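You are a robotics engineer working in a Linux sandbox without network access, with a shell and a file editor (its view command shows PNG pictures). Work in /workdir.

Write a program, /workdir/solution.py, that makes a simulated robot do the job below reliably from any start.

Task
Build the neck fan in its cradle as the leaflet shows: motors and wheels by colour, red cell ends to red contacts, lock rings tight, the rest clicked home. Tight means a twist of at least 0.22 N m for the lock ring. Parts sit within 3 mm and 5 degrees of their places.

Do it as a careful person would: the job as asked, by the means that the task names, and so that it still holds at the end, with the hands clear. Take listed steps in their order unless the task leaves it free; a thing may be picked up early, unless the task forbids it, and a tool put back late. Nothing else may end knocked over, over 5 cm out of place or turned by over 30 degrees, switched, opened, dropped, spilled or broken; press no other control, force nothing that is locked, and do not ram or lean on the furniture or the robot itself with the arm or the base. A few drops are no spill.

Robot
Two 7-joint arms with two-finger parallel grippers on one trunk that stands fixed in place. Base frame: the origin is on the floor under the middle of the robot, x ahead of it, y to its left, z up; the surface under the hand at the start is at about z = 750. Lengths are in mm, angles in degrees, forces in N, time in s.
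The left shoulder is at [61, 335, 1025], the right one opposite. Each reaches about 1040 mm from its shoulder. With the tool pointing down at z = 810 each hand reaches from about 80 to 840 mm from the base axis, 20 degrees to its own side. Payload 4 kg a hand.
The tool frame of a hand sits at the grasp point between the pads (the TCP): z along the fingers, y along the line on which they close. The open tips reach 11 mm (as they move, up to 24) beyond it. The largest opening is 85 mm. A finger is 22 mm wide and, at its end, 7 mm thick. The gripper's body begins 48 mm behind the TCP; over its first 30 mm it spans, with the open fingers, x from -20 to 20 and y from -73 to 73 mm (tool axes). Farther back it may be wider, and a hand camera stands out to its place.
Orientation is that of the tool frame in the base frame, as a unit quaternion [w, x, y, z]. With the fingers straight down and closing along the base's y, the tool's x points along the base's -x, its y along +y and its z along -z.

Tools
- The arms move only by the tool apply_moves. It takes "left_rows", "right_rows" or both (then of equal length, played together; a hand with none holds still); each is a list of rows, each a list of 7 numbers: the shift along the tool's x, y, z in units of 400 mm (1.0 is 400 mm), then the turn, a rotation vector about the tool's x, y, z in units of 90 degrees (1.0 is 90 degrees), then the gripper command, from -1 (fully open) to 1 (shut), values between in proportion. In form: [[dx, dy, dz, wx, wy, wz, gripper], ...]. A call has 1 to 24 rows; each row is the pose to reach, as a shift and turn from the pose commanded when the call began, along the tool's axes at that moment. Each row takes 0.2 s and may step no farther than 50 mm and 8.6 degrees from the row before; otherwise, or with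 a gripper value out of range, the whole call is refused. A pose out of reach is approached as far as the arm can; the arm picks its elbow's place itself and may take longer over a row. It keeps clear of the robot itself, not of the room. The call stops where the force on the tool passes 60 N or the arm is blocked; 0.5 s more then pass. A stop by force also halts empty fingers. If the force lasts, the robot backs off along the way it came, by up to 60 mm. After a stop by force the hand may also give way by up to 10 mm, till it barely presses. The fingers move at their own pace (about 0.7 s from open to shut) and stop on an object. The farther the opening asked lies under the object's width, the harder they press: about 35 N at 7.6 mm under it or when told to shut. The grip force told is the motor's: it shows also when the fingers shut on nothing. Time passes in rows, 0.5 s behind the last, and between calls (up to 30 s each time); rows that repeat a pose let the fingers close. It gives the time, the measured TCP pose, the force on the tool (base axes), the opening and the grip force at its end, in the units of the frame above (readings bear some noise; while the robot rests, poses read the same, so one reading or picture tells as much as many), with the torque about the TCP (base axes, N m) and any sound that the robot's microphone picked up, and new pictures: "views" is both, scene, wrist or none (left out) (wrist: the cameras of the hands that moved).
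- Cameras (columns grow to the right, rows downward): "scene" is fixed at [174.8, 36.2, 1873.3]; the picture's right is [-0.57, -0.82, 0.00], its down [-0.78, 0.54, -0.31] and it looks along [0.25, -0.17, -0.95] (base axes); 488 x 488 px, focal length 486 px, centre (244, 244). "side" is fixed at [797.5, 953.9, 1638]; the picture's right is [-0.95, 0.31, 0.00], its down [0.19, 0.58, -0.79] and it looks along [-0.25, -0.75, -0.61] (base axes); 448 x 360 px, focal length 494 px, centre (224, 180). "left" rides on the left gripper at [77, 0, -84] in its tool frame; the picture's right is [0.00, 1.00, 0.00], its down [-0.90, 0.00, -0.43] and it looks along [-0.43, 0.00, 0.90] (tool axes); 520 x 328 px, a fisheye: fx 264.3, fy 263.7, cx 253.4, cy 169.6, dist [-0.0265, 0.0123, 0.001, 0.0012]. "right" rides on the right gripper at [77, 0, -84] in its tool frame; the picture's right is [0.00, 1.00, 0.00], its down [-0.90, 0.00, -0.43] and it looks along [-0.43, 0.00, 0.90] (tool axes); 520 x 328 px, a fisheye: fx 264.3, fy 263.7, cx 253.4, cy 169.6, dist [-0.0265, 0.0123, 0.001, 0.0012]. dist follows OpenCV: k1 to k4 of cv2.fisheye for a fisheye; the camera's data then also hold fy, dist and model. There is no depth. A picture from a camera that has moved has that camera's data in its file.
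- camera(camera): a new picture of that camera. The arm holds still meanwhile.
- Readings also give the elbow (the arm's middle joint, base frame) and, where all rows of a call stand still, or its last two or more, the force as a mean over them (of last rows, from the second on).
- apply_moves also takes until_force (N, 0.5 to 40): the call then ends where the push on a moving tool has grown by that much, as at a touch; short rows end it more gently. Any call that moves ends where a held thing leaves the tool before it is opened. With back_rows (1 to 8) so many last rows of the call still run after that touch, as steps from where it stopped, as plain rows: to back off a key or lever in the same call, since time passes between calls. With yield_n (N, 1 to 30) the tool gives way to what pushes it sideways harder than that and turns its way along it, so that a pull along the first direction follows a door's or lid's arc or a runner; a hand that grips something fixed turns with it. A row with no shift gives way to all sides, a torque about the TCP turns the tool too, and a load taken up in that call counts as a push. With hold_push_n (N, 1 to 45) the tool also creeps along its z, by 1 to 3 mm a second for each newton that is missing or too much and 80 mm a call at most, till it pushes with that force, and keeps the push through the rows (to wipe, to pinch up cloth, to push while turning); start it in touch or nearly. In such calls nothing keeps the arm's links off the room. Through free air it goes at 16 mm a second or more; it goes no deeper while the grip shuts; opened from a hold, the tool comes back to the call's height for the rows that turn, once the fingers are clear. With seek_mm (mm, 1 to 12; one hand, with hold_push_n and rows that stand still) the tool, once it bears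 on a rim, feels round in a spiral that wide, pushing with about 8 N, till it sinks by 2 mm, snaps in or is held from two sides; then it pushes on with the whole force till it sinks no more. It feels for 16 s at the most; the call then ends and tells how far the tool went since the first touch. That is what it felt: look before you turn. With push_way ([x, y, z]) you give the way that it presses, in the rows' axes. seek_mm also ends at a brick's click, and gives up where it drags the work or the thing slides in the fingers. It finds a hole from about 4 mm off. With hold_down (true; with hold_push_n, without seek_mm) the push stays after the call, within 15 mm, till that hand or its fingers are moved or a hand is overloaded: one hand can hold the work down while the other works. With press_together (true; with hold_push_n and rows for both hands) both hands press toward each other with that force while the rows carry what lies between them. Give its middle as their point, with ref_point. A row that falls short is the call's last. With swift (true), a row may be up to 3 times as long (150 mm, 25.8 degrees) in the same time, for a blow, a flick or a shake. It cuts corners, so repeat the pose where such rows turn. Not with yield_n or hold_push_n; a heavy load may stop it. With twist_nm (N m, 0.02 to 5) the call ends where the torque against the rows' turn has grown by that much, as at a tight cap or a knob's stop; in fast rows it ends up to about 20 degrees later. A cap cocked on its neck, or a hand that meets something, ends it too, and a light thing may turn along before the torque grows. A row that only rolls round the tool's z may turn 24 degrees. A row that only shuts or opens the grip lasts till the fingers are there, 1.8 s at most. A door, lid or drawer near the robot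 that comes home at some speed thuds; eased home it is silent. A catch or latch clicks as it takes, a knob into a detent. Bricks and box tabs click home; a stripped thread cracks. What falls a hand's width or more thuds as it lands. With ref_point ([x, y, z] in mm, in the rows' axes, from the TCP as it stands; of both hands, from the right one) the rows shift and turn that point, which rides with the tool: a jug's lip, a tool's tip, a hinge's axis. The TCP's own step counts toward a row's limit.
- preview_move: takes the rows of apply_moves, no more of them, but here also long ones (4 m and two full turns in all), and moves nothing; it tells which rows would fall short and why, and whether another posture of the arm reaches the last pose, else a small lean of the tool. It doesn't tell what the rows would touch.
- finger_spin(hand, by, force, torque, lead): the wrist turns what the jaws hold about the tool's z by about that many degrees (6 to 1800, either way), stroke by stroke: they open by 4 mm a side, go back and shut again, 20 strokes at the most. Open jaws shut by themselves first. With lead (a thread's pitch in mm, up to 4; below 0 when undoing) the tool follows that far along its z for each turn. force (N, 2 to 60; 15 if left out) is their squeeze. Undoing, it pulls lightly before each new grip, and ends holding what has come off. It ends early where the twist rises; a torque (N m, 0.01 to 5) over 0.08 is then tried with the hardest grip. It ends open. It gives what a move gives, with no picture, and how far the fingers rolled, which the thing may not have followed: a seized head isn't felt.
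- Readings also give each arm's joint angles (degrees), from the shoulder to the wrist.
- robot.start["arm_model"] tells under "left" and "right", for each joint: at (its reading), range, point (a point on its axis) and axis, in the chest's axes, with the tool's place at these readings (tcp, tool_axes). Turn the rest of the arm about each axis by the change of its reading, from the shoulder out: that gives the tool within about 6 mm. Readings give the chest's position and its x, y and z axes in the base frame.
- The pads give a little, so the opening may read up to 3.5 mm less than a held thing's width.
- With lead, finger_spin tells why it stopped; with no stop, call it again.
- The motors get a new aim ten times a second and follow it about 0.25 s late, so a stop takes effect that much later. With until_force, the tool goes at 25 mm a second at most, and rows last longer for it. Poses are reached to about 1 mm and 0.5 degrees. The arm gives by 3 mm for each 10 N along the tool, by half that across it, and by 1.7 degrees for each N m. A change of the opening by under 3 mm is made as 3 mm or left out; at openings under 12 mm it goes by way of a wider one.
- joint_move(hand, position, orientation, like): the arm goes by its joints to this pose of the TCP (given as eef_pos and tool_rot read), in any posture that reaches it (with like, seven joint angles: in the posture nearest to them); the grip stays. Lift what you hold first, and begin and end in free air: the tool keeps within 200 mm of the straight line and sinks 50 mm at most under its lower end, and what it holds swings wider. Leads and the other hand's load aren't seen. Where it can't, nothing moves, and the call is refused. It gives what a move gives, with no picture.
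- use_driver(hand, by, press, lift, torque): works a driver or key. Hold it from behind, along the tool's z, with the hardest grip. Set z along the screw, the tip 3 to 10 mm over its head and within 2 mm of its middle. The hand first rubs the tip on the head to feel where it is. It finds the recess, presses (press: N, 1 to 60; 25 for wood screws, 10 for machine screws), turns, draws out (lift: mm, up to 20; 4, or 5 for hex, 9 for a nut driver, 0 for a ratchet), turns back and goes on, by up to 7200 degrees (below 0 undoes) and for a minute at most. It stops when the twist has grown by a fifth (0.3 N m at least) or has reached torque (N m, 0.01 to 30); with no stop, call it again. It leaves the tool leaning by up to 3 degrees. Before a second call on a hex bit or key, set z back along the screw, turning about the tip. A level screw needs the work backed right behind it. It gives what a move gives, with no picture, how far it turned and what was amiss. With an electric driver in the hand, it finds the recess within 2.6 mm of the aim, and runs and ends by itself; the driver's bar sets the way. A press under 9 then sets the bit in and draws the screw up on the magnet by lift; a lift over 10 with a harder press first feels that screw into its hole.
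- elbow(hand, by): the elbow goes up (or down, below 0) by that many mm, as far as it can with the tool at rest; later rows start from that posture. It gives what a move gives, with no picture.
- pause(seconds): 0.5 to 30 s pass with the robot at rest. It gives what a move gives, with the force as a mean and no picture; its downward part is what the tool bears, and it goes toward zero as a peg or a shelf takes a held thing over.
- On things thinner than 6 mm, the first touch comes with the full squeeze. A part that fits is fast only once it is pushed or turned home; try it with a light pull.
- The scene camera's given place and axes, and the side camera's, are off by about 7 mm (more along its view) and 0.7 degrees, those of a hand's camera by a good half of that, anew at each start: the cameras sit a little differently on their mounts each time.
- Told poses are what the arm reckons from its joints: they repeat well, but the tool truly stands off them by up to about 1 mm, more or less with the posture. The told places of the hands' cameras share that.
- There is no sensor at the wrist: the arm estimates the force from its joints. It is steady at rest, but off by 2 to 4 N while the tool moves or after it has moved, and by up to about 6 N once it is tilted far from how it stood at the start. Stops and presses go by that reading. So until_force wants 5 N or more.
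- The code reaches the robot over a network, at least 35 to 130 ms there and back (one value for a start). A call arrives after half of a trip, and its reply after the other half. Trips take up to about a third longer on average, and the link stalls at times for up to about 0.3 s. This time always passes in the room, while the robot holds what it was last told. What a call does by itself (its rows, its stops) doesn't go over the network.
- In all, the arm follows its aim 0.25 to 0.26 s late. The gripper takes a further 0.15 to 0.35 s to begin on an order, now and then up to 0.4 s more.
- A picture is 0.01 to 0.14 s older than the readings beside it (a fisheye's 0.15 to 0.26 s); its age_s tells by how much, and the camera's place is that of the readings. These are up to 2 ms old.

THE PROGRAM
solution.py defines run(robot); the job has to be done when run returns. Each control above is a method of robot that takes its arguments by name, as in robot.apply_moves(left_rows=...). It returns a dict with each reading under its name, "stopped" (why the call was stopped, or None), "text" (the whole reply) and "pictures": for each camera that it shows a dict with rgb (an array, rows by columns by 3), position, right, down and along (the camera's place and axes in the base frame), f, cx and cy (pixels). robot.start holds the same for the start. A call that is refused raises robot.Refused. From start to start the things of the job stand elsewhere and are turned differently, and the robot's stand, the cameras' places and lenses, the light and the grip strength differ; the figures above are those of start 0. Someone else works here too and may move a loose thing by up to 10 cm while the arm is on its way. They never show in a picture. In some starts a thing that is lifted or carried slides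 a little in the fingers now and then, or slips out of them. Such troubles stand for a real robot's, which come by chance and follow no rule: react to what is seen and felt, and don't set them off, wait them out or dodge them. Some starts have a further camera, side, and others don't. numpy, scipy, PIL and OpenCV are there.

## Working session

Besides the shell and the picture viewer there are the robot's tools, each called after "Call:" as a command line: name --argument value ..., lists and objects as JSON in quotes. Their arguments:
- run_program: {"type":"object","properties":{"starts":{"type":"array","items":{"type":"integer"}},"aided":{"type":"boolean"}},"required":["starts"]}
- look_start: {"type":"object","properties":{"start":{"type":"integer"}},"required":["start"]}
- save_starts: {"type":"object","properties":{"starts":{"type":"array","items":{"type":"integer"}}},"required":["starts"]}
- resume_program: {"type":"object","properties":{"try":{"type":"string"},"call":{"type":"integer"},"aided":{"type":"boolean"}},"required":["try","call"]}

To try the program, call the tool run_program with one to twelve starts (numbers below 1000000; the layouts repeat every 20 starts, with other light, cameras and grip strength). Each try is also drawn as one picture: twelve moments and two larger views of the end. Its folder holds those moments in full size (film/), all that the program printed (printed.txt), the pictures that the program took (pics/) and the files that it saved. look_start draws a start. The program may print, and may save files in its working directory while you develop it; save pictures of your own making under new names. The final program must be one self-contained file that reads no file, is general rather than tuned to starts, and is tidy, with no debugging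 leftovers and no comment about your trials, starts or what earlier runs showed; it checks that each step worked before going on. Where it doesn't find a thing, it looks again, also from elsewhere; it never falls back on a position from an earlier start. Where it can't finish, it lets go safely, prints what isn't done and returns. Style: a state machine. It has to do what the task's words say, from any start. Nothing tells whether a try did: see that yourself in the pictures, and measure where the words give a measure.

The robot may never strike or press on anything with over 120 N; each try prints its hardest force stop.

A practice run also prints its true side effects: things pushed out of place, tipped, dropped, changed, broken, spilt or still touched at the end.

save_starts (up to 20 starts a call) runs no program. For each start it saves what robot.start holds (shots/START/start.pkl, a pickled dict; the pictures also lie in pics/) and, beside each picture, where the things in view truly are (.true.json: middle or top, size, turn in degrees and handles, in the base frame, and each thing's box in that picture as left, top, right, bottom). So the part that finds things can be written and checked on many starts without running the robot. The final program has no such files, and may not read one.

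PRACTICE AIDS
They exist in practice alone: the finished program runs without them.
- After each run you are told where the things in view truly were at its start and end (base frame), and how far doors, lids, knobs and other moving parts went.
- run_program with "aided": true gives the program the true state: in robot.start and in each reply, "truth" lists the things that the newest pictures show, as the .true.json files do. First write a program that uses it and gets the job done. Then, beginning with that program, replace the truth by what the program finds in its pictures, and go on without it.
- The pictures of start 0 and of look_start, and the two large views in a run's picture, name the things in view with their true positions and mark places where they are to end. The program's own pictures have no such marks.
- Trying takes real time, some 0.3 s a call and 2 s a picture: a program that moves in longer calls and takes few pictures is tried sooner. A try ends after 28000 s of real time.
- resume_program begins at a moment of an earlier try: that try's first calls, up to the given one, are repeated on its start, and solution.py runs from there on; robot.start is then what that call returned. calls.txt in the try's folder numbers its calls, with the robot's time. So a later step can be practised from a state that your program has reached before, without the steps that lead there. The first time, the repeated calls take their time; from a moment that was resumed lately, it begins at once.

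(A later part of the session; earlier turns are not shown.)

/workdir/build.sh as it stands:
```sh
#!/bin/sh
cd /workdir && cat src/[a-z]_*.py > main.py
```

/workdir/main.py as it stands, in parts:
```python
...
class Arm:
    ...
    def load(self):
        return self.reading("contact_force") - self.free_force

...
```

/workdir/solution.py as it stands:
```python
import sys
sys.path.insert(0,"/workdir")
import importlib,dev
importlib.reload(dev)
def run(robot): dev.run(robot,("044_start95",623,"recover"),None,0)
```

```bash
cd /workdir; grep -v '^    ' runs/046_start95/trace.txt | head -40 | cut -c1-200; cat t_resc.py | head -60
```

```text
recover #623 t=1041
hunt #625 t=1044
  leads [[542.0, -38.0], [550.0, -94.0], [567.0, -41.0], [622.0, -40.0], [324.0, -110.0]]
identify #652 t=1076
  lie at [542.0, -38.0] 3 -> [548.3, -57.3, 767.0] tilt 0 q 0.79 col 1.00 TRUE [548.0, -57.0, 767.0] y-1.0 t0 z[758.0, 777.0]
rescue #658 t=1086
  pinch True width 33.70 opening 34.00 at [548.0, -57.0, 787.0, 89.0, -0.0] tilt 0 risk 0.00
  way left cost 10.29 grip [548.0, -57.0, 787.0, 89.0, -0.0] release [332.0, -16.0, 750.0, 128.0, -0.0] tilt 0
hunt #675 t=1138
  leads [[329.0, -15.0]]
identify #701 t=1167
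  lie at [329.0, -15.0] 3 -> [330.4, -15.0, 758.8] tilt 0 q 0.96 col 0.97 TRUE [331.0, -15.0, 759.0] y38.0 t0 z[750.0, 769.0]
plan #708 t=1182
==  arm cover (blue side) left cost 2.72 from [330.0, -15.0, 750.0, 128.0] gy 0.00 goal [68.0, -12.0, 9.0, 90.0, -0.0]
inspect #708 t=1182
  fit 1 [330.53, -15.27, 750.0, 128.09, 0.0] q 1.00 
  fit 1 [330.85, -15.37, 750.0, 128.11, -0.0] q 1.00 
  fit 2 [330.73, -15.36, 750.0, 128.11, -0.0] q 0.99 TRUE [331.0, -15.0, 759.0] y38.0 t0 z[750.0, 769.0]
grasp #712 t=1194
  opening 34.00 held [-0.43, 0.0, -33.2, -0.0, -0.0]
carry #715 t=1199
align #717 t=1205
  held fit moved [0.1, 0.01, -0.0] q 0.86 TRUE moved [0.3, -0.2, -0.5] tilt 0
  band [549.63, -28.68, 0.08] 
insert #718 t=1205
check #733 t=1219
plan #740 t=1227
==  arm cover (red side) left cost 2.93 from [615.0, 249.0, 750.0, 90.0] gy 0.00 goal [-68.0, -12.0, 9.0, 90.0, -0.0]
inspect #740 t=1227
  fit 1 [615.16, 249.55, 750.0, 88.09, -0.0] q 0.98 
  fit 1 [615.51, 249.13, 750.0, 87.84, 0.0] q 0.99 
  fit 2 [615.32, 249.23, 750.0, 87.98, 0.0] q 0.96 TRUE [616.0, 249.0, 759.0] y178.0 t0 z[750.0, 769.0]
grasp #744 t=1231
  opening 34.00 held [-0.82, 0.0, -32.2, -0.0, 0.09]
carry #747 t=1235
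align #749 t=1242
  held fit moved [0.27, 0.07, -0.0] q 0.73 TRUE moved [0.7, 0.1, -0.2] tilt 0
  band [549.73, -28.93, 0.1] 
insert #750 t=1242
check #764 t=1255
"""cache of identify looks from runs (resc.pkl) and offline test of measure_lie / rescue"""
import sys,glob,pickle,os,re,time,numpy as np,rp,main as M
from main import Pose
def strip(e):
    c,kw,r,rd,st=e; return (c,kw,r,{k:v for k,v in rd.items() if k!='pictures'},st)
def cache(pats):
    out=pickle.load(open('resc.pkl','rb')) if os.path.exists('resc.pkl') else []
    for d in sorted(x for p in pats for x in glob.glob(f'runs/{p}*')):
        s,L=pickle.load(open(d+'/log.pkl','rb')); seen=set(); call=0
        for l in open(d+'/trace.txt'):
            m=re.match(r'(\w+) #(\d+)',l)
            if m: call=int(m[2])
            m=re.match(r'  lie at \[([-\d.]+), ([-\d.]+)\] (\d)',l)
            if not m: continue
            p=np.array([float(m[1]),float(m[2])]); cs=[i for i in rp.cams(L,'identify') if i>call][:int(m[3])]; call=cs[-1]
            st=L[cs[0]-1][4]; key=(st['kind'],*(p/8).round())
            if key in seen: continue
            seen.add(key); hs=[i for i in rp.cams(L,'hunt') if i<cs[0]][-12:]
            on=M.within(M.PLATE.size,*Pose(*st['band']).inverse((*p,0))[:2],45)
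            out.append(dict(run=d[5:],kind=st['kind'],point=p,close=[strip(L[i-1]) for i in cs],hunt=[strip(L[i-1]) for i in hs] if on else None,filled=st['filled']))
    pickle.dump(out,open('resc.pkl','wb'))
def builder(x):
    class R: start={}
    b=M.Builder(R); b.filled=[s for st in M.STEPS for s in st if str(s) in x['filled']]
    H=[rp.view(x['hunt'],i+1) for i in range(12)] if x['hunt'] else [rp.view(x['close'],1)]
    b.room=M.Room(H,H[-1].arm.band,b.built); V=[rp.view(x['close'],i+1) for i in range(len(x['close']))]
    b.look_round=lambda p:V
    for a in b.arms: a.band=H[-1].arm.band
    return b,V
if __name__=='__main__':
    if sys.argv[1]=='cache': cache(sys.argv[2:]); sys.exit()
    S=pickle.load(open('resc.pkl','rb')); only=[int(a) for a in sys.argv[2:]]; ims=[]
    for n,x in enumerate(S):
        if (only and n not in only) or (sys.argv[1]=='plate' and not x['hunt']) or (sys.argv[1] not in('plate','all') and sys.argv[1] not in x['kind']): continue
        b,V=builder(x); k=rp.K[x['kind']]; t0=time.time(); fl=M.fit_lie; got=[]
        M.fit_lie=lambda *a:got.append(fl(*a)) or got[0]; r=b.measure_lie(k,x['point']); M.fit_lie=fl
        pose,q=got[0]; t=rp.true(V[0],k.name,pose.at); e=pose((0,0,k.body.height/2))-t['centre']; there=M.distance(t['centre'],x['point'])<25
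        print(n,x['run'][-2:],k.name[:9],'t%d>%d'%(t['tilt'],pose.tilt),np.abs(e).max().round(1) if there else 'FALSE','q%.2f c%.2f %.0fs'%(q,M.colour_share(k,V,pose),time.time()-t0),'take' if r else '-',end='')
        if r and x['hunt'] and there:
            t0=time.time(); b.room.leave_out(r[0]); W=sorted((w for a in b.arms for f in (M.turnings,M.shifts) for w in f(a,r[0],b.room)),key=lambda w:w.cost)
            w=W[0]; print(' |',len(W),'%.0fs'%(time.time()-t0),'cost %.1f risk %.1f'%(w.cost,b.grip_risk(w.grip,w.opening)),'w%.0f/%.0f'%(w.width,w.opening),'yaw %.0f tilt %.0f'%(w.grip.yaw,w.grip.tilt),(w.grip((0,0,-M.finger_reach(w.width)))-r[0].middle).round(),end='')
            im=rp.overlay(V[1],k.body,[pose],130,2,str(n)); c=V[1].project(pose((0,0,min(k.body.height,20)/2)))
            for p in (V[1].project(w.grip(M.finger_points(w.opening)[M.finger_points(w.opening)[:,2]<-5]))-(c-65).round())*2: rp.cv2.circle(im,tuple(p.round().astype(int)),2,(0,0,255),-1)
            ims.append(im)
        elif only: ims.append(rp.overlay(V[1],k.body,[pose],130,2,str(n)))
        print()
    if ims: rp.sheet(ims,4,'a.png')
```

```bash
cd /workdir; ./build.sh; awk 'length>120' main.py | wc -l; python -m pyflakes main.py 2>&1 | head; cp main.py solution.py; cp main.py bak/main_047.py; mkdir -p bak/src_047; cp src/*.py bak/src_047/; grep -nE "open\(|pickle|import " solution.py
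```

```text
0
python3.13: No module named pyflakes
7:import contextlib
8:import itertools
9:import math
10:import re
11:from dataclasses import dataclass, replace
12:from enum import Enum, auto
14:import cv2
15:import numpy as np
16:from scipy.spatial.transform import Rotation
```

Call:
run_program --starts '[110,111,112,113,114,115,116,117,118,119]'

```text
start 110: the program ran to its end; ended at 697 s after 469 calls; force stops 0; side effects: none; picture: runs/047_start110/film.png
truly, at the start (base frame, mm): intake grille middle [565.0, -330.0, 759.0], turned -40.0 degrees; intake grille middle [537.0, 251.0, 759.0], turned 106.0 degrees; red motor middle [400.0, -140.0, 761.0], turned 92.0 degrees; blue motor middle [448.0, 187.0, 761.0], turned -134.0 degrees; red blower wheel middle [441.0, -214.0, 761.0], turned -127.0 degrees; blue blower wheel middle [345.0, 111.0, 761.0], turned 147.0 degrees; lock ring middle [727.0, -383.0, 758.0], turned -168.0 degrees; lock ring middle [629.0, 261.0, 758.0], turned 36.0 degrees; battery cell middle [531.0, -211.0, 763.0], turned -90.0 degrees; battery cell middle [640.0, 139.0, 759.0], turned 137.0 degrees; arm cover middle [318.0, -226.0, 759.0], turned -39.0 degrees; arm cover middle [406.0, 397.0, 759.0], turned -103.0 degrees; switch board middle [537.0, 408.0, 764.0], turned -94.0 degrees; switch cover middle [408.0, -529.0, 759.0], turned 77.0 degrees; cell rest middle [560.0, 165.0, 754.0], turned 0.0 degrees; cell rest middle [531.0, -211.0, 754.0], turned 0.0 degrees
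truly, at the end (base frame, mm): intake grille middle [618.0, -125.0, 792.0], turned 34.0 degrees; intake grille middle [482.0, -125.0, 792.0], turned 119.0 degrees; red motor middle [482.0, -125.0, 780.0], turned 106.0 degrees; blue motor middle [618.0, -125.0, 780.0], turned -119.0 degrees; red blower wheel middle [482.0, -125.0, 786.0], turned -97.0 degrees; blue blower wheel middle [618.0, -125.0, 786.0], turned 163.0 degrees; lock ring middle [618.0, -125.0, 787.0], turned -107.0 degrees; lock ring middle [482.0, -125.0, 787.0], turned 23.0 degrees; battery cell middle [618.0, -41.0, 773.0], turned 0.0 degrees; battery cell middle [482.0, -41.0, 772.0], turned -180.0 degrees; arm cover middle [618.0, -41.0, 776.0], turned 0.0 degrees; arm cover middle [482.0, -41.0, 776.0], turned -180.0 degrees; switch board middle [549.0, 79.0, 780.0], turned -180.0 degrees; switch cover middle [549.0, 79.0, 781.0], turned -180.0 degrees; cell rest middle [531.0, -211.0, 754.0], turned 0.0 degrees; cell rest middle [560.0, 165.0, 754.0], turned 0.0 degrees
The neck fan is built.

start 111: the program ran to its end; ended at 716 s after 473 calls; force stops 0; side effects: none; picture: runs/047_start111/film.png
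truly, at the start (base frame, mm): intake grille middle [355.0, -422.0, 759.0], turned -168.0 degrees; intake grille middle [488.0, 464.0, 759.0], turned 46.0 degrees; red motor middle [464.0, -313.0, 761.0], turned 150.0 degrees; blue motor middle [474.0, 166.0, 761.0], turned 62.0 degrees; red blower wheel middle [409.0, -243.0, 761.0], turned 36.0 degrees; blue blower wheel middle [333.0, 149.0, 761.0], turned 23.0 degrees; lock ring middle [653.0, -362.0, 758.0], turned 101.0 degrees; lock ring middle [605.0, 347.0, 758.0], turned 129.0 degrees; battery cell middle [665.0, -234.0, 759.0], turned 16.0 degrees; battery cell middle [640.0, 172.0, 759.0], turned 45.0 degrees; arm cover middle [310.0, -84.0, 759.0], turned 125.0 degrees; arm cover middle [505.0, 246.0, 759.0], turned 73.0 degrees; switch board middle [362.0, 379.0, 764.0], turned -66.0 degrees; switch cover middle [525.0, -455.0, 759.0], turned -46.0 degrees; cell rest middle [560.0, 165.0, 754.0], turned 0.0 degrees; neck band middle [550.0, -29.0, 772.0], turned 0.0 degrees
truly, at the end (base frame, mm): intake grille middle [618.0, -125.0, 792.0], turned 161.0 degrees; intake grille middle [482.0, -125.0, 792.0], turned 90.0 degrees; red blower wheel middle [482.0, -125.0, 786.0], turned 67.0 degrees; blue blower wheel middle [618.0, -125.0, 786.0], turned -82.0 degrees; lock ring middle [618.0, -125.0, 787.0], turned 43.0 degrees; lock ring middle [482.0, -125.0, 787.0], turned 115.0 degrees; battery cell middle [618.0, -41.0, 772.0], turned -180.0 degrees; arm cover middle [618.0, -41.0, 776.0], turned -180.0 degrees; arm cover middle [482.0, -41.0, 776.0], turned 0.0 degrees; switch board middle [550.0, 79.0, 780.0], turned 0.0 degrees; switch cover middle [550.0, 79.0, 781.0], turned 0.0 degrees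; cell rest middle [560.0, -215.0, 754.0], turned 0.0 degrees; cell rest middle [560.0, 165.0, 754.0], turned 0.0 degrees
The neck fan is built.

start 112: the program ran to its end; ended at 680 s after 480 calls; force stops 0; side effects: none; picture: runs/047_start112/film.png
truly, at the start (base frame, mm): intake grille middle [666.0, -244.0, 759.0], turned -118.0 degrees; intake grille middle [337.0, 34.0, 759.0], turned 12.0 degrees; red motor middle [308.0, -65.0, 761.0], turned 1.0 degrees; blue motor middle [478.0, 165.0, 761.0], turned -129.0 degrees; red blower wheel middle [412.0, -217.0, 761.0], turned -31.0 degrees; blue blower wheel middle [380.0, 175.0, 761.0], turned 119.0 degrees; lock ring middle [595.0, -335.0, 758.0], turned 14.0 degrees; lock ring middle [598.0, 344.0, 758.0], turned -112.0 degrees; battery cell middle [561.0, -238.0, 763.0], turned -114.0 degrees; battery cell middle [618.0, 197.0, 762.0], turned -83.0 degrees; arm cover middle [386.0, -141.0, 759.0], turned -71.0 degrees; arm cover middle [485.0, 455.0, 759.0], turned 122.0 degrees; switch board middle [419.0, 321.0, 764.0], turned 23.0 degrees; switch cover middle [364.0, -403.0, 759.0], turned -77.0 degrees; cell rest middle [561.0, -238.0, 754.0], turned -24.0 degrees; neck band middle [550.0, -29.0, 772.0], turned 0.0 degrees
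truly, at the end (base frame, mm): intake grille middle [618.0, -124.0, 792.0], turned -44.0 degrees; intake grille middle [482.0, -125.0, 792.0], turned -1.0 degrees; red motor middle [482.0, -125.0, 780.0], turned 2.0 degrees; blue motor middle [618.0, -125.0, 780.0], turned -112.0 degrees; red blower wheel middle [482.0, -125.0, 786.0], turned -14.0 degrees; blue blower wheel middle [618.0, -125.0, 786.0], turned 119.0 degrees; lock ring middle [618.0, -125.0, 787.0], turned 60.0 degrees; lock ring middle [482.0, -125.0, 787.0], turned -122.0 degrees; battery cell middle [482.0, -41.0, 772.0], turned 0.0 degrees; battery cell middle [618.0, -41.0, 772.0], turned 0.0 degrees; arm cover middle [618.0, -41.0, 776.0], turned 0.0 degrees; arm cover middle [482.0, -41.0, 776.0], turned 0.0 degrees; switch board middle [550.0, 79.0, 780.0], turned 0.0 degrees; switch cover middle [550.0, 79.0, 781.0], turned 0.0 degrees; cell rest middle [561.0, -238.0, 754.0], turned -24.0 degrees; cell rest middle [567.0, 186.0, 754.0], turned 19.0 degrees
The neck fan is built.

start 113: the program ran to its end; ended at 737 s after 485 calls; force stops 0; side effects: none; picture: runs/047_start113/film.png
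truly, at the start (base frame, mm): intake grille middle [381.0, -318.0, 759.0], turned 141.0 degrees; intake grille middle [300.0, 146.0, 759.0], turned -89.0 degrees; red motor middle [401.0, -222.0, 761.0], turned -66.0 degrees; blue motor middle [366.0, 21.0, 761.0], turned -124.0 degrees; red blower wheel middle [368.0, -119.0, 761.0], turned -88.0 degrees; blue blower wheel middle [418.0, 167.0, 761.0], turned 43.0 degrees; lock ring middle [590.0, -357.0, 758.0], turned -74.0 degrees; lock ring middle [601.0, 275.0, 758.0], turned 102.0 degrees; battery cell middle [594.0, -217.0, 763.0], turned -169.0 degrees; battery cell middle [655.0, 172.0, 759.0], turned 22.0 degrees; arm cover middle [661.0, -233.0, 759.0], turned 170.0 degrees; arm cover middle [546.0, 420.0, 759.0], turned -111.0 degrees; switch board middle [390.0, 429.0, 764.0], turned -131.0 degrees; switch cover middle [439.0, -431.0, 759.0], turned 133.0 degrees; cell rest middle [560.0, 165.0, 754.0], turned 0.0 degrees; cell rest middle [560.0, -215.0, 754.0], turned 0.0 degrees
truly, at the end (base frame, mm): intake grille middle [618.0, -125.0, 792.0], turned -159.0 degrees; intake grille middle [482.0, -125.0, 792.0], turned -104.0 degrees; red motor middle [482.0, -125.0, 780.0], turned -32.0 degrees; blue motor middle [618.0, -125.0, 780.0], turned -109.0 degrees; red blower wheel middle [482.0, -125.0, 786.0], turned -72.0 degrees; blue blower wheel middle [618.0, -125.0, 786.0], turned 44.0 degrees; lock ring middle [618.0, -125.0, 787.0], turned -28.0 degrees; lock ring middle [482.0, -125.0, 787.0], turned 88.0 degrees; battery cell middle [618.0, -41.0, 772.0], turned 0.0 degrees; battery cell middle [482.0, -41.0, 772.0], turned 1.0 degrees; arm cover middle [618.0, -41.0, 776.0],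 turned 180.0 degrees; arm cover middle [482.0, -41.0, 776.0], turned 180.0 degrees; switch board middle [550.0, 79.0, 780.0], turned 180.0 degrees; switch cover middle [550.0, 79.0, 781.0], turned -180.0 degrees; cell rest middle [560.0, -215.0, 754.0], turned 0.0 degrees; cell rest middle [560.0, 165.0, 754.0], turned 0.0 degrees
The neck fan is built.

start 114: the program ran to its end; ended at 755 s after 491 calls; force stops 0; side effects: none; picture: runs/047_start114/film.png
truly, at the start (base frame, mm): intake grille middle [362.0, -92.0, 759.0], turned 86.0 degrees; intake grille middle [326.0, 404.0, 759.0], turned 71.0 degrees; red motor middle [402.0, -201.0, 761.0], turned -109.0 degrees; blue motor middle [559.0, 189.0, 761.0], turned -122.0 degrees; red blower wheel middle [281.0, -265.0, 761.0], turned 56.0 degrees; blue blower wheel middle [454.0, 166.0, 761.0], turned -100.0 degrees; lock ring middle [499.0, -531.0, 758.0], turned -119.0 degrees; lock ring middle [572.0, 313.0, 758.0], turned -114.0 degrees; battery cell middle [613.0, -256.0, 763.0], turned -104.0 degrees; battery cell middle [650.0, 97.0, 759.0], turned -98.0 degrees; arm cover middle [618.0, -393.0, 759.0], turned -177.0 degrees; arm cover middle [365.0, 151.0, 759.0], turned 14.0 degrees; switch board middle [640.0, 218.0, 764.0], turned 21.0 degrees; switch cover middle [473.0, -291.0, 759.0], turned 172.0 degrees; cell rest middle [560.0, 115.0, 754.0], turned 0.0 degrees; neck band middle [550.0, -79.0, 772.0], turned 0.0 degrees
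truly, at the end (base frame, mm): intake grille middle [617.0, -176.0, 792.0], turned 133.0 degrees; intake grille middle [482.0, -176.0, 792.0], turned 42.0 degrees; red motor middle [482.0, -175.0, 780.0], turned -80.0 degrees; red blower wheel middle [482.0, -175.0, 786.0], turned 86.0 degrees; blue blower wheel middle [618.0, -175.0, 786.0], turned -55.0 degrees; lock ring middle [618.0, -175.0, 787.0], turned -9.0 degrees; lock ring middle [482.0, -175.0, 787.0], turned -140.0 degrees; battery cell middle [618.0, -91.0, 772.0], turned 0.0 degrees; battery cell middle [482.0, -91.0, 772.0], turned 0.0 degrees; arm cover middle [618.0, -91.0, 776.0], turned 0.0 degrees; arm cover middle [482.0, -91.0, 776.0], turned 0.0 degrees; switch board middle [550.0, 29.0, 780.0], turned 0.0 degrees; switch cover middle [550.0, 29.0, 781.0], turned 180.0 degrees; cell rest middle [613.0, -256.0, 754.0], turned -14.0 degrees; cell rest middle [560.0, 115.0, 754.0], turned 0.0 degrees
The neck fan is built.

start 115: the program ran to its end; ended at 844 s after 571 calls; force stops 0; side effects: none; picture: runs/047_start115/film.png
truly, at the start (base frame, mm): intake grille middle [555.0, -528.0, 759.0], turned -100.0 degrees; intake grille middle [280.0, 263.0, 759.0], turned 113.0 degrees; red motor middle [455.0, -182.0, 761.0], turned -144.0 degrees; blue motor middle [399.0, 116.0, 761.0], turned 67.0 degrees; red blower wheel middle [493.0, -285.0, 761.0], turned -39.0 degrees; blue blower wheel middle [452.0, 272.0, 761.0], turned -69.0 degrees; lock ring middle [726.0, -329.0, 758.0], turned -88.0 degrees; lock ring middle [539.0, 322.0, 758.0], turned 144.0 degrees; battery cell middle [656.0, -231.0, 759.0], turned -137.0 degrees; battery cell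 middle [512.0, 128.0, 759.0], turned -108.0 degrees; arm cover middle [325.0, -110.0, 759.0], turned -66.0 degrees; arm cover middle [616.0, 250.0, 759.0], turned 178.0 degrees; switch board middle [410.0, 483.0, 764.0], turned -161.0 degrees; switch cover middle [332.0, -271.0, 759.0], turned 71.0 degrees; cell rest middle [520.0, 168.0, 754.0], turned -2.0 degrees; neck band middle [550.0, -29.0, 772.0], turned 0.0 degrees
truly, at the end (base frame, mm): intake grille middle [618.0, -125.0, 792.0], turned -24.0 degrees; intake grille middle [482.0, -125.0, 792.0], turned 128.0 degrees; red blower wheel middle [482.0, -125.0, 786.0], turned 6.0 degrees; blue blower wheel middle [618.0, -125.0, 786.0], turned -99.0 degrees; lock ring middle [618.0, -125.0, 787.0], turned -38.0 degrees; lock ring middle [482.0, -125.0, 787.0], turned 132.0 degrees; battery cell middle [618.0, -41.0, 772.0], turned 6.0 degrees; arm cover middle [618.0, -41.0, 776.0], turned 0.0 degrees; arm cover middle [482.0, -41.0, 776.0], turned -180.0 degrees; switch board middle [550.0, 79.0, 780.0], turned -180.0 degrees; switch cover middle [550.0, 79.0, 781.0], turned 0.0 degrees; cell rest middle [560.0, -215.0, 754.0], turned 0.0 degrees; cell rest middle [520.0, 168.0, 754.0], turned -2.0 degrees
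The neck fan is built.

start 116: the program ran to its end; ended at 861 s after 549 calls; force stops 0; side effects: none; picture: runs/047_start116/film.png
truly, at the start (base frame, mm): intake grille middle [579.0, -267.0, 759.0], turned 66.0 degrees; intake grille middle [373.0, 477.0, 759.0], turned -125.0 degrees; red motor middle [409.0, -94.0, 761.0], turned 166.0 degrees; blue motor middle [375.0, 184.0, 761.0], turned 179.0 degrees; red blower wheel middle [491.0, -113.0, 761.0], turned 75.0 degrees; blue blower wheel middle [515.0, 308.0, 761.0], turned 15.0 degrees; lock ring middle [675.0, -237.0, 758.0], turned -138.0 degrees; lock ring middle [639.0, 513.0, 758.0], turned 126.0 degrees; battery cell middle [595.0, -156.0, 763.0], turned -78.0 degrees; battery cell middle [595.0, 286.0, 763.0], turned -66.0 degrees; arm cover middle [412.0, -257.0, 759.0], turned -34.0 degrees; arm cover middle [372.0, 387.0, 759.0], turned -118.0 degrees; switch board middle [320.0, 215.0, 764.0], turned -23.0 degrees; switch cover middle [564.0, -358.0, 759.0], turned -156.0 degrees; cell rest middle [595.0, -156.0, 754.0], turned 12.0 degrees; neck band middle [550.0, 71.0, 772.0], turned 0.0 degrees
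truly, at the end (base frame, mm): intake grille middle [618.0, -24.0, 792.0], turned 142.0 degrees; intake grille middle [482.0, -25.0, 792.0], turned -165.0 degrees; red motor middle [482.0, -25.0, 780.0], turned -178.0 degrees; blue motor middle [618.0, -24.0, 780.0], turned -150.0 degrees; red blower wheel middle [482.0, -25.0, 786.0], turned 90.0 degrees; blue blower wheel middle [618.0, -24.0, 786.0], turned 14.0 degrees; lock ring middle [618.0, -24.0, 787.0], turned -87.0 degrees; lock ring middle [482.0, -25.0, 787.0], turned 98.0 degrees; battery cell middle [482.0, 59.0, 772.0], turned 1.0 degrees; battery cell middle [618.0, 60.0, 772.0], turned 0.0 degrees; arm cover middle [482.0, 59.0, 776.0], turned 0.0 degrees; arm cover middle [618.0, 60.0, 776.0], turned -180.0 degrees; switch board middle [549.0, 179.0, 780.0], turned 0.0 degrees; switch cover middle [549.0, 179.0, 781.0], turned -180.0 degrees; cell rest middle [595.0, -156.0, 754.0], turned 12.0 degrees; cell rest middle [595.0, 286.0, 754.0], turned 24.0 degrees
The arm cover has slid in the fingers, so it is gripped anew.
The arm cover has slid in the fingers, so it is gripped anew.
The arm cover has slipped out of the fingers.
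The neck fan is built.

start 117: the program ran to its end; ended at 707 s after 469 calls; force stops 0; side effects: none; picture: runs/047_start117/film.png
truly, at the start (base frame, mm): intake grille middle [678.0, -309.0, 759.0], turned 164.0 degrees; intake grille middle [507.0, 369.0, 759.0], turned -156.0 degrees; red motor middle [320.0, -197.0, 761.0], turned -101.0 degrees; blue motor middle [530.0, 196.0, 761.0], turned 154.0 degrees; red blower wheel middle [485.0, -322.0, 761.0], turned -14.0 degrees; blue blower wheel middle [371.0, 107.0, 761.0], turned -36.0 degrees; lock ring middle [627.0, -458.0, 758.0], turned 0.0 degrees; lock ring middle [540.0, 276.0, 758.0], turned -160.0 degrees; battery cell middle [565.0, -320.0, 759.0], turned -127.0 degrees; battery cell middle [550.0, 98.0, 759.0], turned -96.0 degrees; arm cover middle [290.0, -382.0, 759.0], turned 23.0 degrees; arm cover middle [648.0, 107.0, 759.0], turned 4.0 degrees; switch board middle [459.0, 170.0, 764.0], turned 37.0 degrees; switch cover middle [439.0, -491.0, 759.0], turned -11.0 degrees; cell rest middle [560.0, -265.0, 754.0], turned 0.0 degrees; neck band middle [550.0, -79.0, 772.0], turned 0.0 degrees
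truly, at the end (base frame, mm): intake grille middle [618.0, -175.0, 792.0], turned -136.0 degrees; intake grille middle [482.0, -176.0, 792.0], turned -175.0 degrees; red motor middle [482.0, -175.0, 780.0], turned -85.0 degrees; blue motor middle [618.0, -175.0, 780.0], turned -177.0 degrees; red blower wheel middle [482.0, -175.0, 786.0], turned 31.0 degrees; blue blower wheel middle [618.0, -175.0, 786.0], turned -21.0 degrees; lock ring middle [618.0, -175.0, 787.0], turned 77.0 degrees; lock ring middle [482.0, -175.0, 787.0], turned 175.0 degrees; battery cell middle [618.0, -91.0, 772.0], turned 0.0 degrees; battery cell middle [482.0, -91.0, 772.0], turned -179.0 degrees; arm cover middle [618.0, -91.0, 776.0], turned -180.0 degrees; arm cover middle [482.0, -91.0, 776.0], turned 0.0 degrees; switch board middle [550.0, 29.0, 780.0], turned 0.0 degrees; switch cover middle [550.0, 29.0, 781.0], turned 0.0 degrees; cell rest middle [560.0, -265.0, 754.0], turned 0.0 degrees; cell rest middle [569.0, 148.0, 754.0], turned -7.0 degrees
The neck fan is built.

start 118: the program ran to its end; ended at 852 s after 582 calls; force stops 0; side effects: none; picture: runs/047_start118/film.png
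truly, at the start (base frame, mm): intake grille middle [598.0, -464.0, 759.0], turned -175.0 degrees; intake grille middle [618.0, 543.0, 759.0], turned 85.0 degrees; red motor middle [461.0, -133.0, 761.0], turned -33.0 degrees; blue motor middle [532.0, 335.0, 761.0], turned -153.0 degrees; red blower wheel middle [360.0, -32.0, 761.0], turned 86.0 degrees; blue blower wheel middle [505.0, 389.0, 761.0], turned 18.0 degrees; lock ring middle [457.0, -245.0, 758.0], turned -72.0 degrees; lock ring middle [631.0, 367.0, 758.0], turned -105.0 degrees; battery cell middle [522.0, -88.0, 759.0], turned 118.0 degrees; battery cell middle [659.0, 266.0, 759.0], turned -128.0 degrees; arm cover middle [366.0, 113.0, 759.0], turned 151.0 degrees; arm cover middle [397.0, 445.0, 759.0], turned -69.0 degrees; switch board middle [661.0, 450.0, 764.0], turned 122.0 degrees; switch cover middle [369.0, -346.0, 759.0], turned -27.0 degrees; cell rest middle [560.0, -115.0, 754.0], turned 0.0 degrees; cell rest middle [560.0, 265.0, 754.0], turned 0.0 degrees
truly, at the end (base frame, mm): intake grille middle [618.0, -25.0, 792.0], turned -87.0 degrees; intake grille middle [482.0, -26.0, 792.0], turned 71.0 degrees; red blower wheel middle [482.0, -25.0, 786.0], turned 101.0 degrees; blue blower wheel middle [618.0, -25.0, 786.0], turned -42.0 degrees; lock ring middle [618.0, -25.0, 787.0], turned -22.0 degrees; lock ring middle [482.0, -25.0, 787.0], turned -117.0 degrees; battery cell middle [482.0, 59.0, 772.0], turned -178.0 degrees; battery cell middle [618.0, 59.0, 773.0], turned 0.0 degrees; arm cover middle [482.0, 59.0, 776.0], turned -180.0 degrees; arm cover middle [618.0, 59.0, 776.0], turned -180.0 degrees; switch board middle [550.0, 179.0, 780.0], turned -180.0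 degrees; switch cover middle [550.0, 179.0, 781.0], turned 0.0 degrees; cell rest middle [560.0, -115.0, 754.0], turned 0.0 degrees; cell rest middle [560.0, 265.0, 754.0], turned 0.0 degrees
The neck fan is built.

start 119: the program ran to its end; ended at 736 s after 479 calls; force stops 0; side effects: none; picture: runs/047_start119/film.png
truly, at the start (base frame, mm): intake grille middle [383.0, -267.0, 759.0], turned 101.0 degrees; intake grille middle [467.0, 404.0, 759.0], turned -57.0 degrees; red motor middle [302.0, -97.0, 761.0], turned -18.0 degrees; blue motor middle [362.0, 117.0, 761.0], turned -22.0 degrees; red blower wheel middle [376.0, -155.0, 761.0], turned 168.0 degrees; blue blower wheel middle [391.0, 236.0, 761.0], turned -63.0 degrees; lock ring middle [481.0, -354.0, 758.0], turned -109.0 degrees; lock ring middle [623.0, 299.0, 758.0], turned -161.0 degrees; battery cell middle [541.0, -164.0, 763.0], turned -96.0 degrees; battery cell middle [710.0, 167.0, 759.0], turned 71.0 degrees; arm cover middle [565.0, -217.0, 759.0], turned -92.0 degrees; arm cover middle [637.0, 444.0, 759.0], turned -15.0 degrees; switch board middle [240.0, 91.0, 764.0], turned -37.0 degrees; switch cover middle [658.0, -329.0, 759.0], turned 113.0 degrees; cell rest middle [560.0, 215.0, 754.0], turned 0.0 degrees; neck band middle [550.0, 21.0, 772.0], turned 0.0 degrees
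truly, at the end (base frame, mm): intake grille middle [618.0, -75.0, 792.0], turned 146.0 degrees; intake grille middle [482.0, -75.0, 792.0], turned -70.0 degrees; red motor middle [482.0, -75.0, 780.0], turned -18.0 degrees; blue motor middle [618.0, -75.0, 780.0], turned -23.0 degrees; red blower wheel middle [482.0, -75.0, 786.0], turned -177.0 degrees; blue blower wheel middle [618.0, -75.0, 786.0], turned -105.0 degrees; lock ring middle [618.0, -75.0, 787.0], turned -59.0 degrees; lock ring middle [482.0, -75.0, 787.0], turned -171.0 degrees; battery cell middle [482.0, 9.0, 773.0], turned 0.0 degrees; battery cell middle [618.0, 9.0, 772.0], turned -1.0 degrees; arm cover middle [482.0, 9.0, 776.0], turned 0.0 degrees; arm cover middle [618.0, 9.0, 776.0], turned 180.0 degrees; switch board middle [551.0, 129.0, 780.0], turned 0.0 degrees; switch cover middle [551.0, 129.0, 781.0], turned 180.0 degrees; cell rest middle [570.0, -166.0, 754.0], turned -4.0 degrees; cell rest middle [560.0, 215.0, 754.0], turned 0.0 degrees
The neck fan is built.
```

```bash
cd /workdir; cat cells.py; python cells.py 047; python - <<'E'
import pickle,glob
s,L=pickle.load(open('runs/046_start95/log.pkl','rb'))
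last=None
for c,kw,r,rd,st in L:
    t=r.get('truth'); t=(t['things'] if isinstance(t,dict) else t) or []
    for x in t:
        if x['name']=='battery cell' and x['centre'][0]>600: 
            k={a:b for a,b in x.items() if a not in('box','boxes','name')}
            if str(k)!=last: print(k); last=str(k)
E
```

```text
"""cells.py RUN : top-down crop of each tray from the picture that shows most lime there (pods at the top)"""
import sys,glob,json,numpy as np,cv2,os
BY={0:-129,1:21,2:21,3:-129,4:-29,5:-29,6:-79,7:-129,8:-29,9:-29,10:-29,11:-29,12:-29,13:-29,14:-79,15:-29,16:71,17:-79,18:71,19:None}
BY[19]=float(os.environ.get('BY19',21))
cols=[]
for d in sorted(glob.glob(f'runs/{sys.argv[1]}_*'),key=lambda d:int(d.split('start')[1])):
    n=int(d.split('start')[1]); by=BY[n%20]; tiles=[]
    for x in (482,618):
        G=np.array([[(x-u,by-12+v,777) for u in np.arange(-22,22,.5)] for v in np.arange(-52,52,.5)]); best=(-1,None)
        for j in sorted(glob.glob(d+'/pics/*.json'))[30:]:
            c=json.load(open(j))
            if 'dist' not in c: continue
            q=(G-c['position'])@np.array([c['right'],c['down'],c['along']]).T; r=np.hypot(q[...,0],q[...,1]); a=np.arctan2(r,q[...,2])
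            b=a*np.polyval([*c['dist'][::-1],1],a*a)/r; px=(q[...,:2]*b[...,None]*(c['f'],c['fy'])+(c['cx'],c['cy'])).astype(np.float32)
            im=cv2.remap(cv2.imread(j[:-4]+'png'),px,None,cv2.INTER_LINEAR).astype(int); B,Gr,R=np.moveaxis(im[30:-30,30:-30],2,0)
            s=((Gr>1.5*B)&(R>1.2*B)&(Gr>R)).mean()+.5*((R>1.8*Gr)&(R>60)).mean()+.05*min(np.ptp(px[:,44],axis=0).max(),150)/150
            if s>best[0]: best=(s,im.astype(np.uint8))
        tiles.append(best[1])
    t=np.vstack(tiles); cv2.putText(t,str(n),(2,12),0,.45,(0,255,255)); cols.append(t)
cv2.imwrite('v/cells.png',np.hstack(cols))
{'centre': [618.0, -41.0, 773.0], 'size': [18.0, 65.0, 18.0], 'yaw': 4.0, 'tilt': 85, 'foot_top_z': [763.0, 783.0]}
{'centre': [618.0, -41.0, 773.0], 'size': [18.0, 65.0, 18.0], 'yaw': 4.0, 'tilt': 85, 'foot_top_z': [763.0, 782.0]}
{'centre': [618.0, -41.0, 773.0], 'size': [18.0, 65.0, 18.0], 'yaw': 4.0, 'tilt': 85, 'foot_top_z': [763.0, 783.0]}
```

View /workdir/v/cells.png

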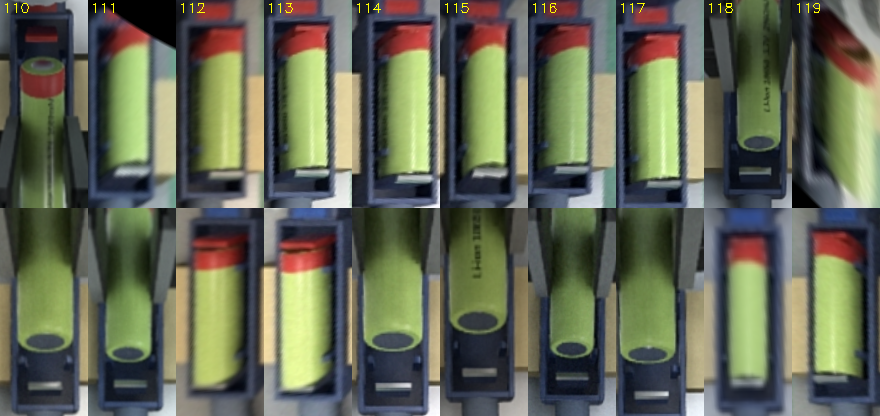

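```bash
cd /workdir; python - <<'E'
import glob,json,numpy as np,cv2
d='runs/047_start115'; by=-29; x=618
G=np.array([[(x-u,by-12+v,773) for u in np.arange(-30,30,.33)] for v in np.arange(-52,52,.33)]); out=[]
js=sorted(glob.glob(d+'/pics/*.json'))
for j in js[30:]:
    c=json.load(open(j))
    if 'dist' not in c: continue
    q=(G-c['position'])@np.array([c['right'],c['down'],c['along']]).T; r=np.hypot(q[...,0],q[...,1]); a=np.arctan2(r,q[...,2])
    b=a*np.polyval([*c['dist'][::-1],1],a*a)/r; px=(q[...,:2]*b[...,None]*(c['f'],c['fy'])+(c['cx'],c['cy'])).astype(np.float32)
    im=cv2.remap(cv2.imread(j[:-4]+'png'),px,None,cv2.INTER_LINEAR); B,Gr,R=np.moveaxis(im.astype(int),2,0)
    m=(Gr>1.35*B)&(R>1.1*B)&(Gr>R)
    if m[80:240,60:120].mean()>.15:
        rows=[i for i in range(110,230) if m[i].sum()>20]
        ang=np.degrees(np.arctan(np.polyfit(rows,[np.flatnonzero(m[i]).mean() for i in rows],1)[0])) if len(rows)>30 else np.nan
        cv2.putText(im,'%s %.1f'%(j.split('/')[-1][:3],ang),(2,12),0,.45,(0,255,255)); out.append(im)
print(len(out),len(js)); cv2.imwrite('v/c115.png',np.hstack(out[:6]))
E
ls runs/047_start115/film
```

```text
1 102
00_0s.png
01_26s.png
02_65s.png
03_98s.png
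04_123s.png
05_174s.png
06_223s.png
07_309s.png
08_423s.png
09_579s.png
10_794s.png
11_844s.png
```

View /workdir/v/c115.png

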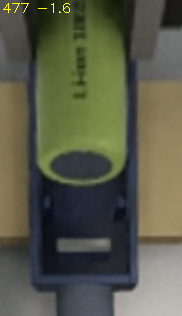

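```bash
cd /workdir; python - <<'E'
import pickle,glob,re
rows=set()
for d in sorted(glob.glob('runs/04[0-6]_*')):
    try: s,L=pickle.load(open(d+'/log.pkl','rb'))
    except Exception: continue
    last={}
    for c,kw,r,rd,st in L:
        t=r.get('truth'); t=(t['things'] if isinstance(t,dict) else t) or []
        for x in t:
            if x['name']=='battery cell' and 771<=x['centre'][2]<=773.5 and min(abs(x['centre'][0]-482),abs(x['centre'][0]-618))<2:
                last[x['centre'][0]>550]=(abs((x['yaw']+90)%180-90),abs(x['tilt']-90))
    rows|={(*v,d[5:],k) for k,v in last.items()}
rows=sorted(rows,key=lambda r:r[1])
print(len(rows)); print(' '.join(f"{int(r[1])}:{r[0]:.0f}" for r in rows))
E
```

```text
42
2:5 5:4 5:4 5:0 6:0 10:0 12:0 26:1 61:0 62:0 62:0 65:0 66:0 71:0 74:0 80:0 80:0 82:0 83:1 83:0 84:1 84:0 85:0 85:0 86:0 87:1 87:1 87:0 88:1 88:0 88:0 89:0 89:0 89:0 90:0 90:0 90:0 90:0 90:1 90:0 90:0 90:0
```

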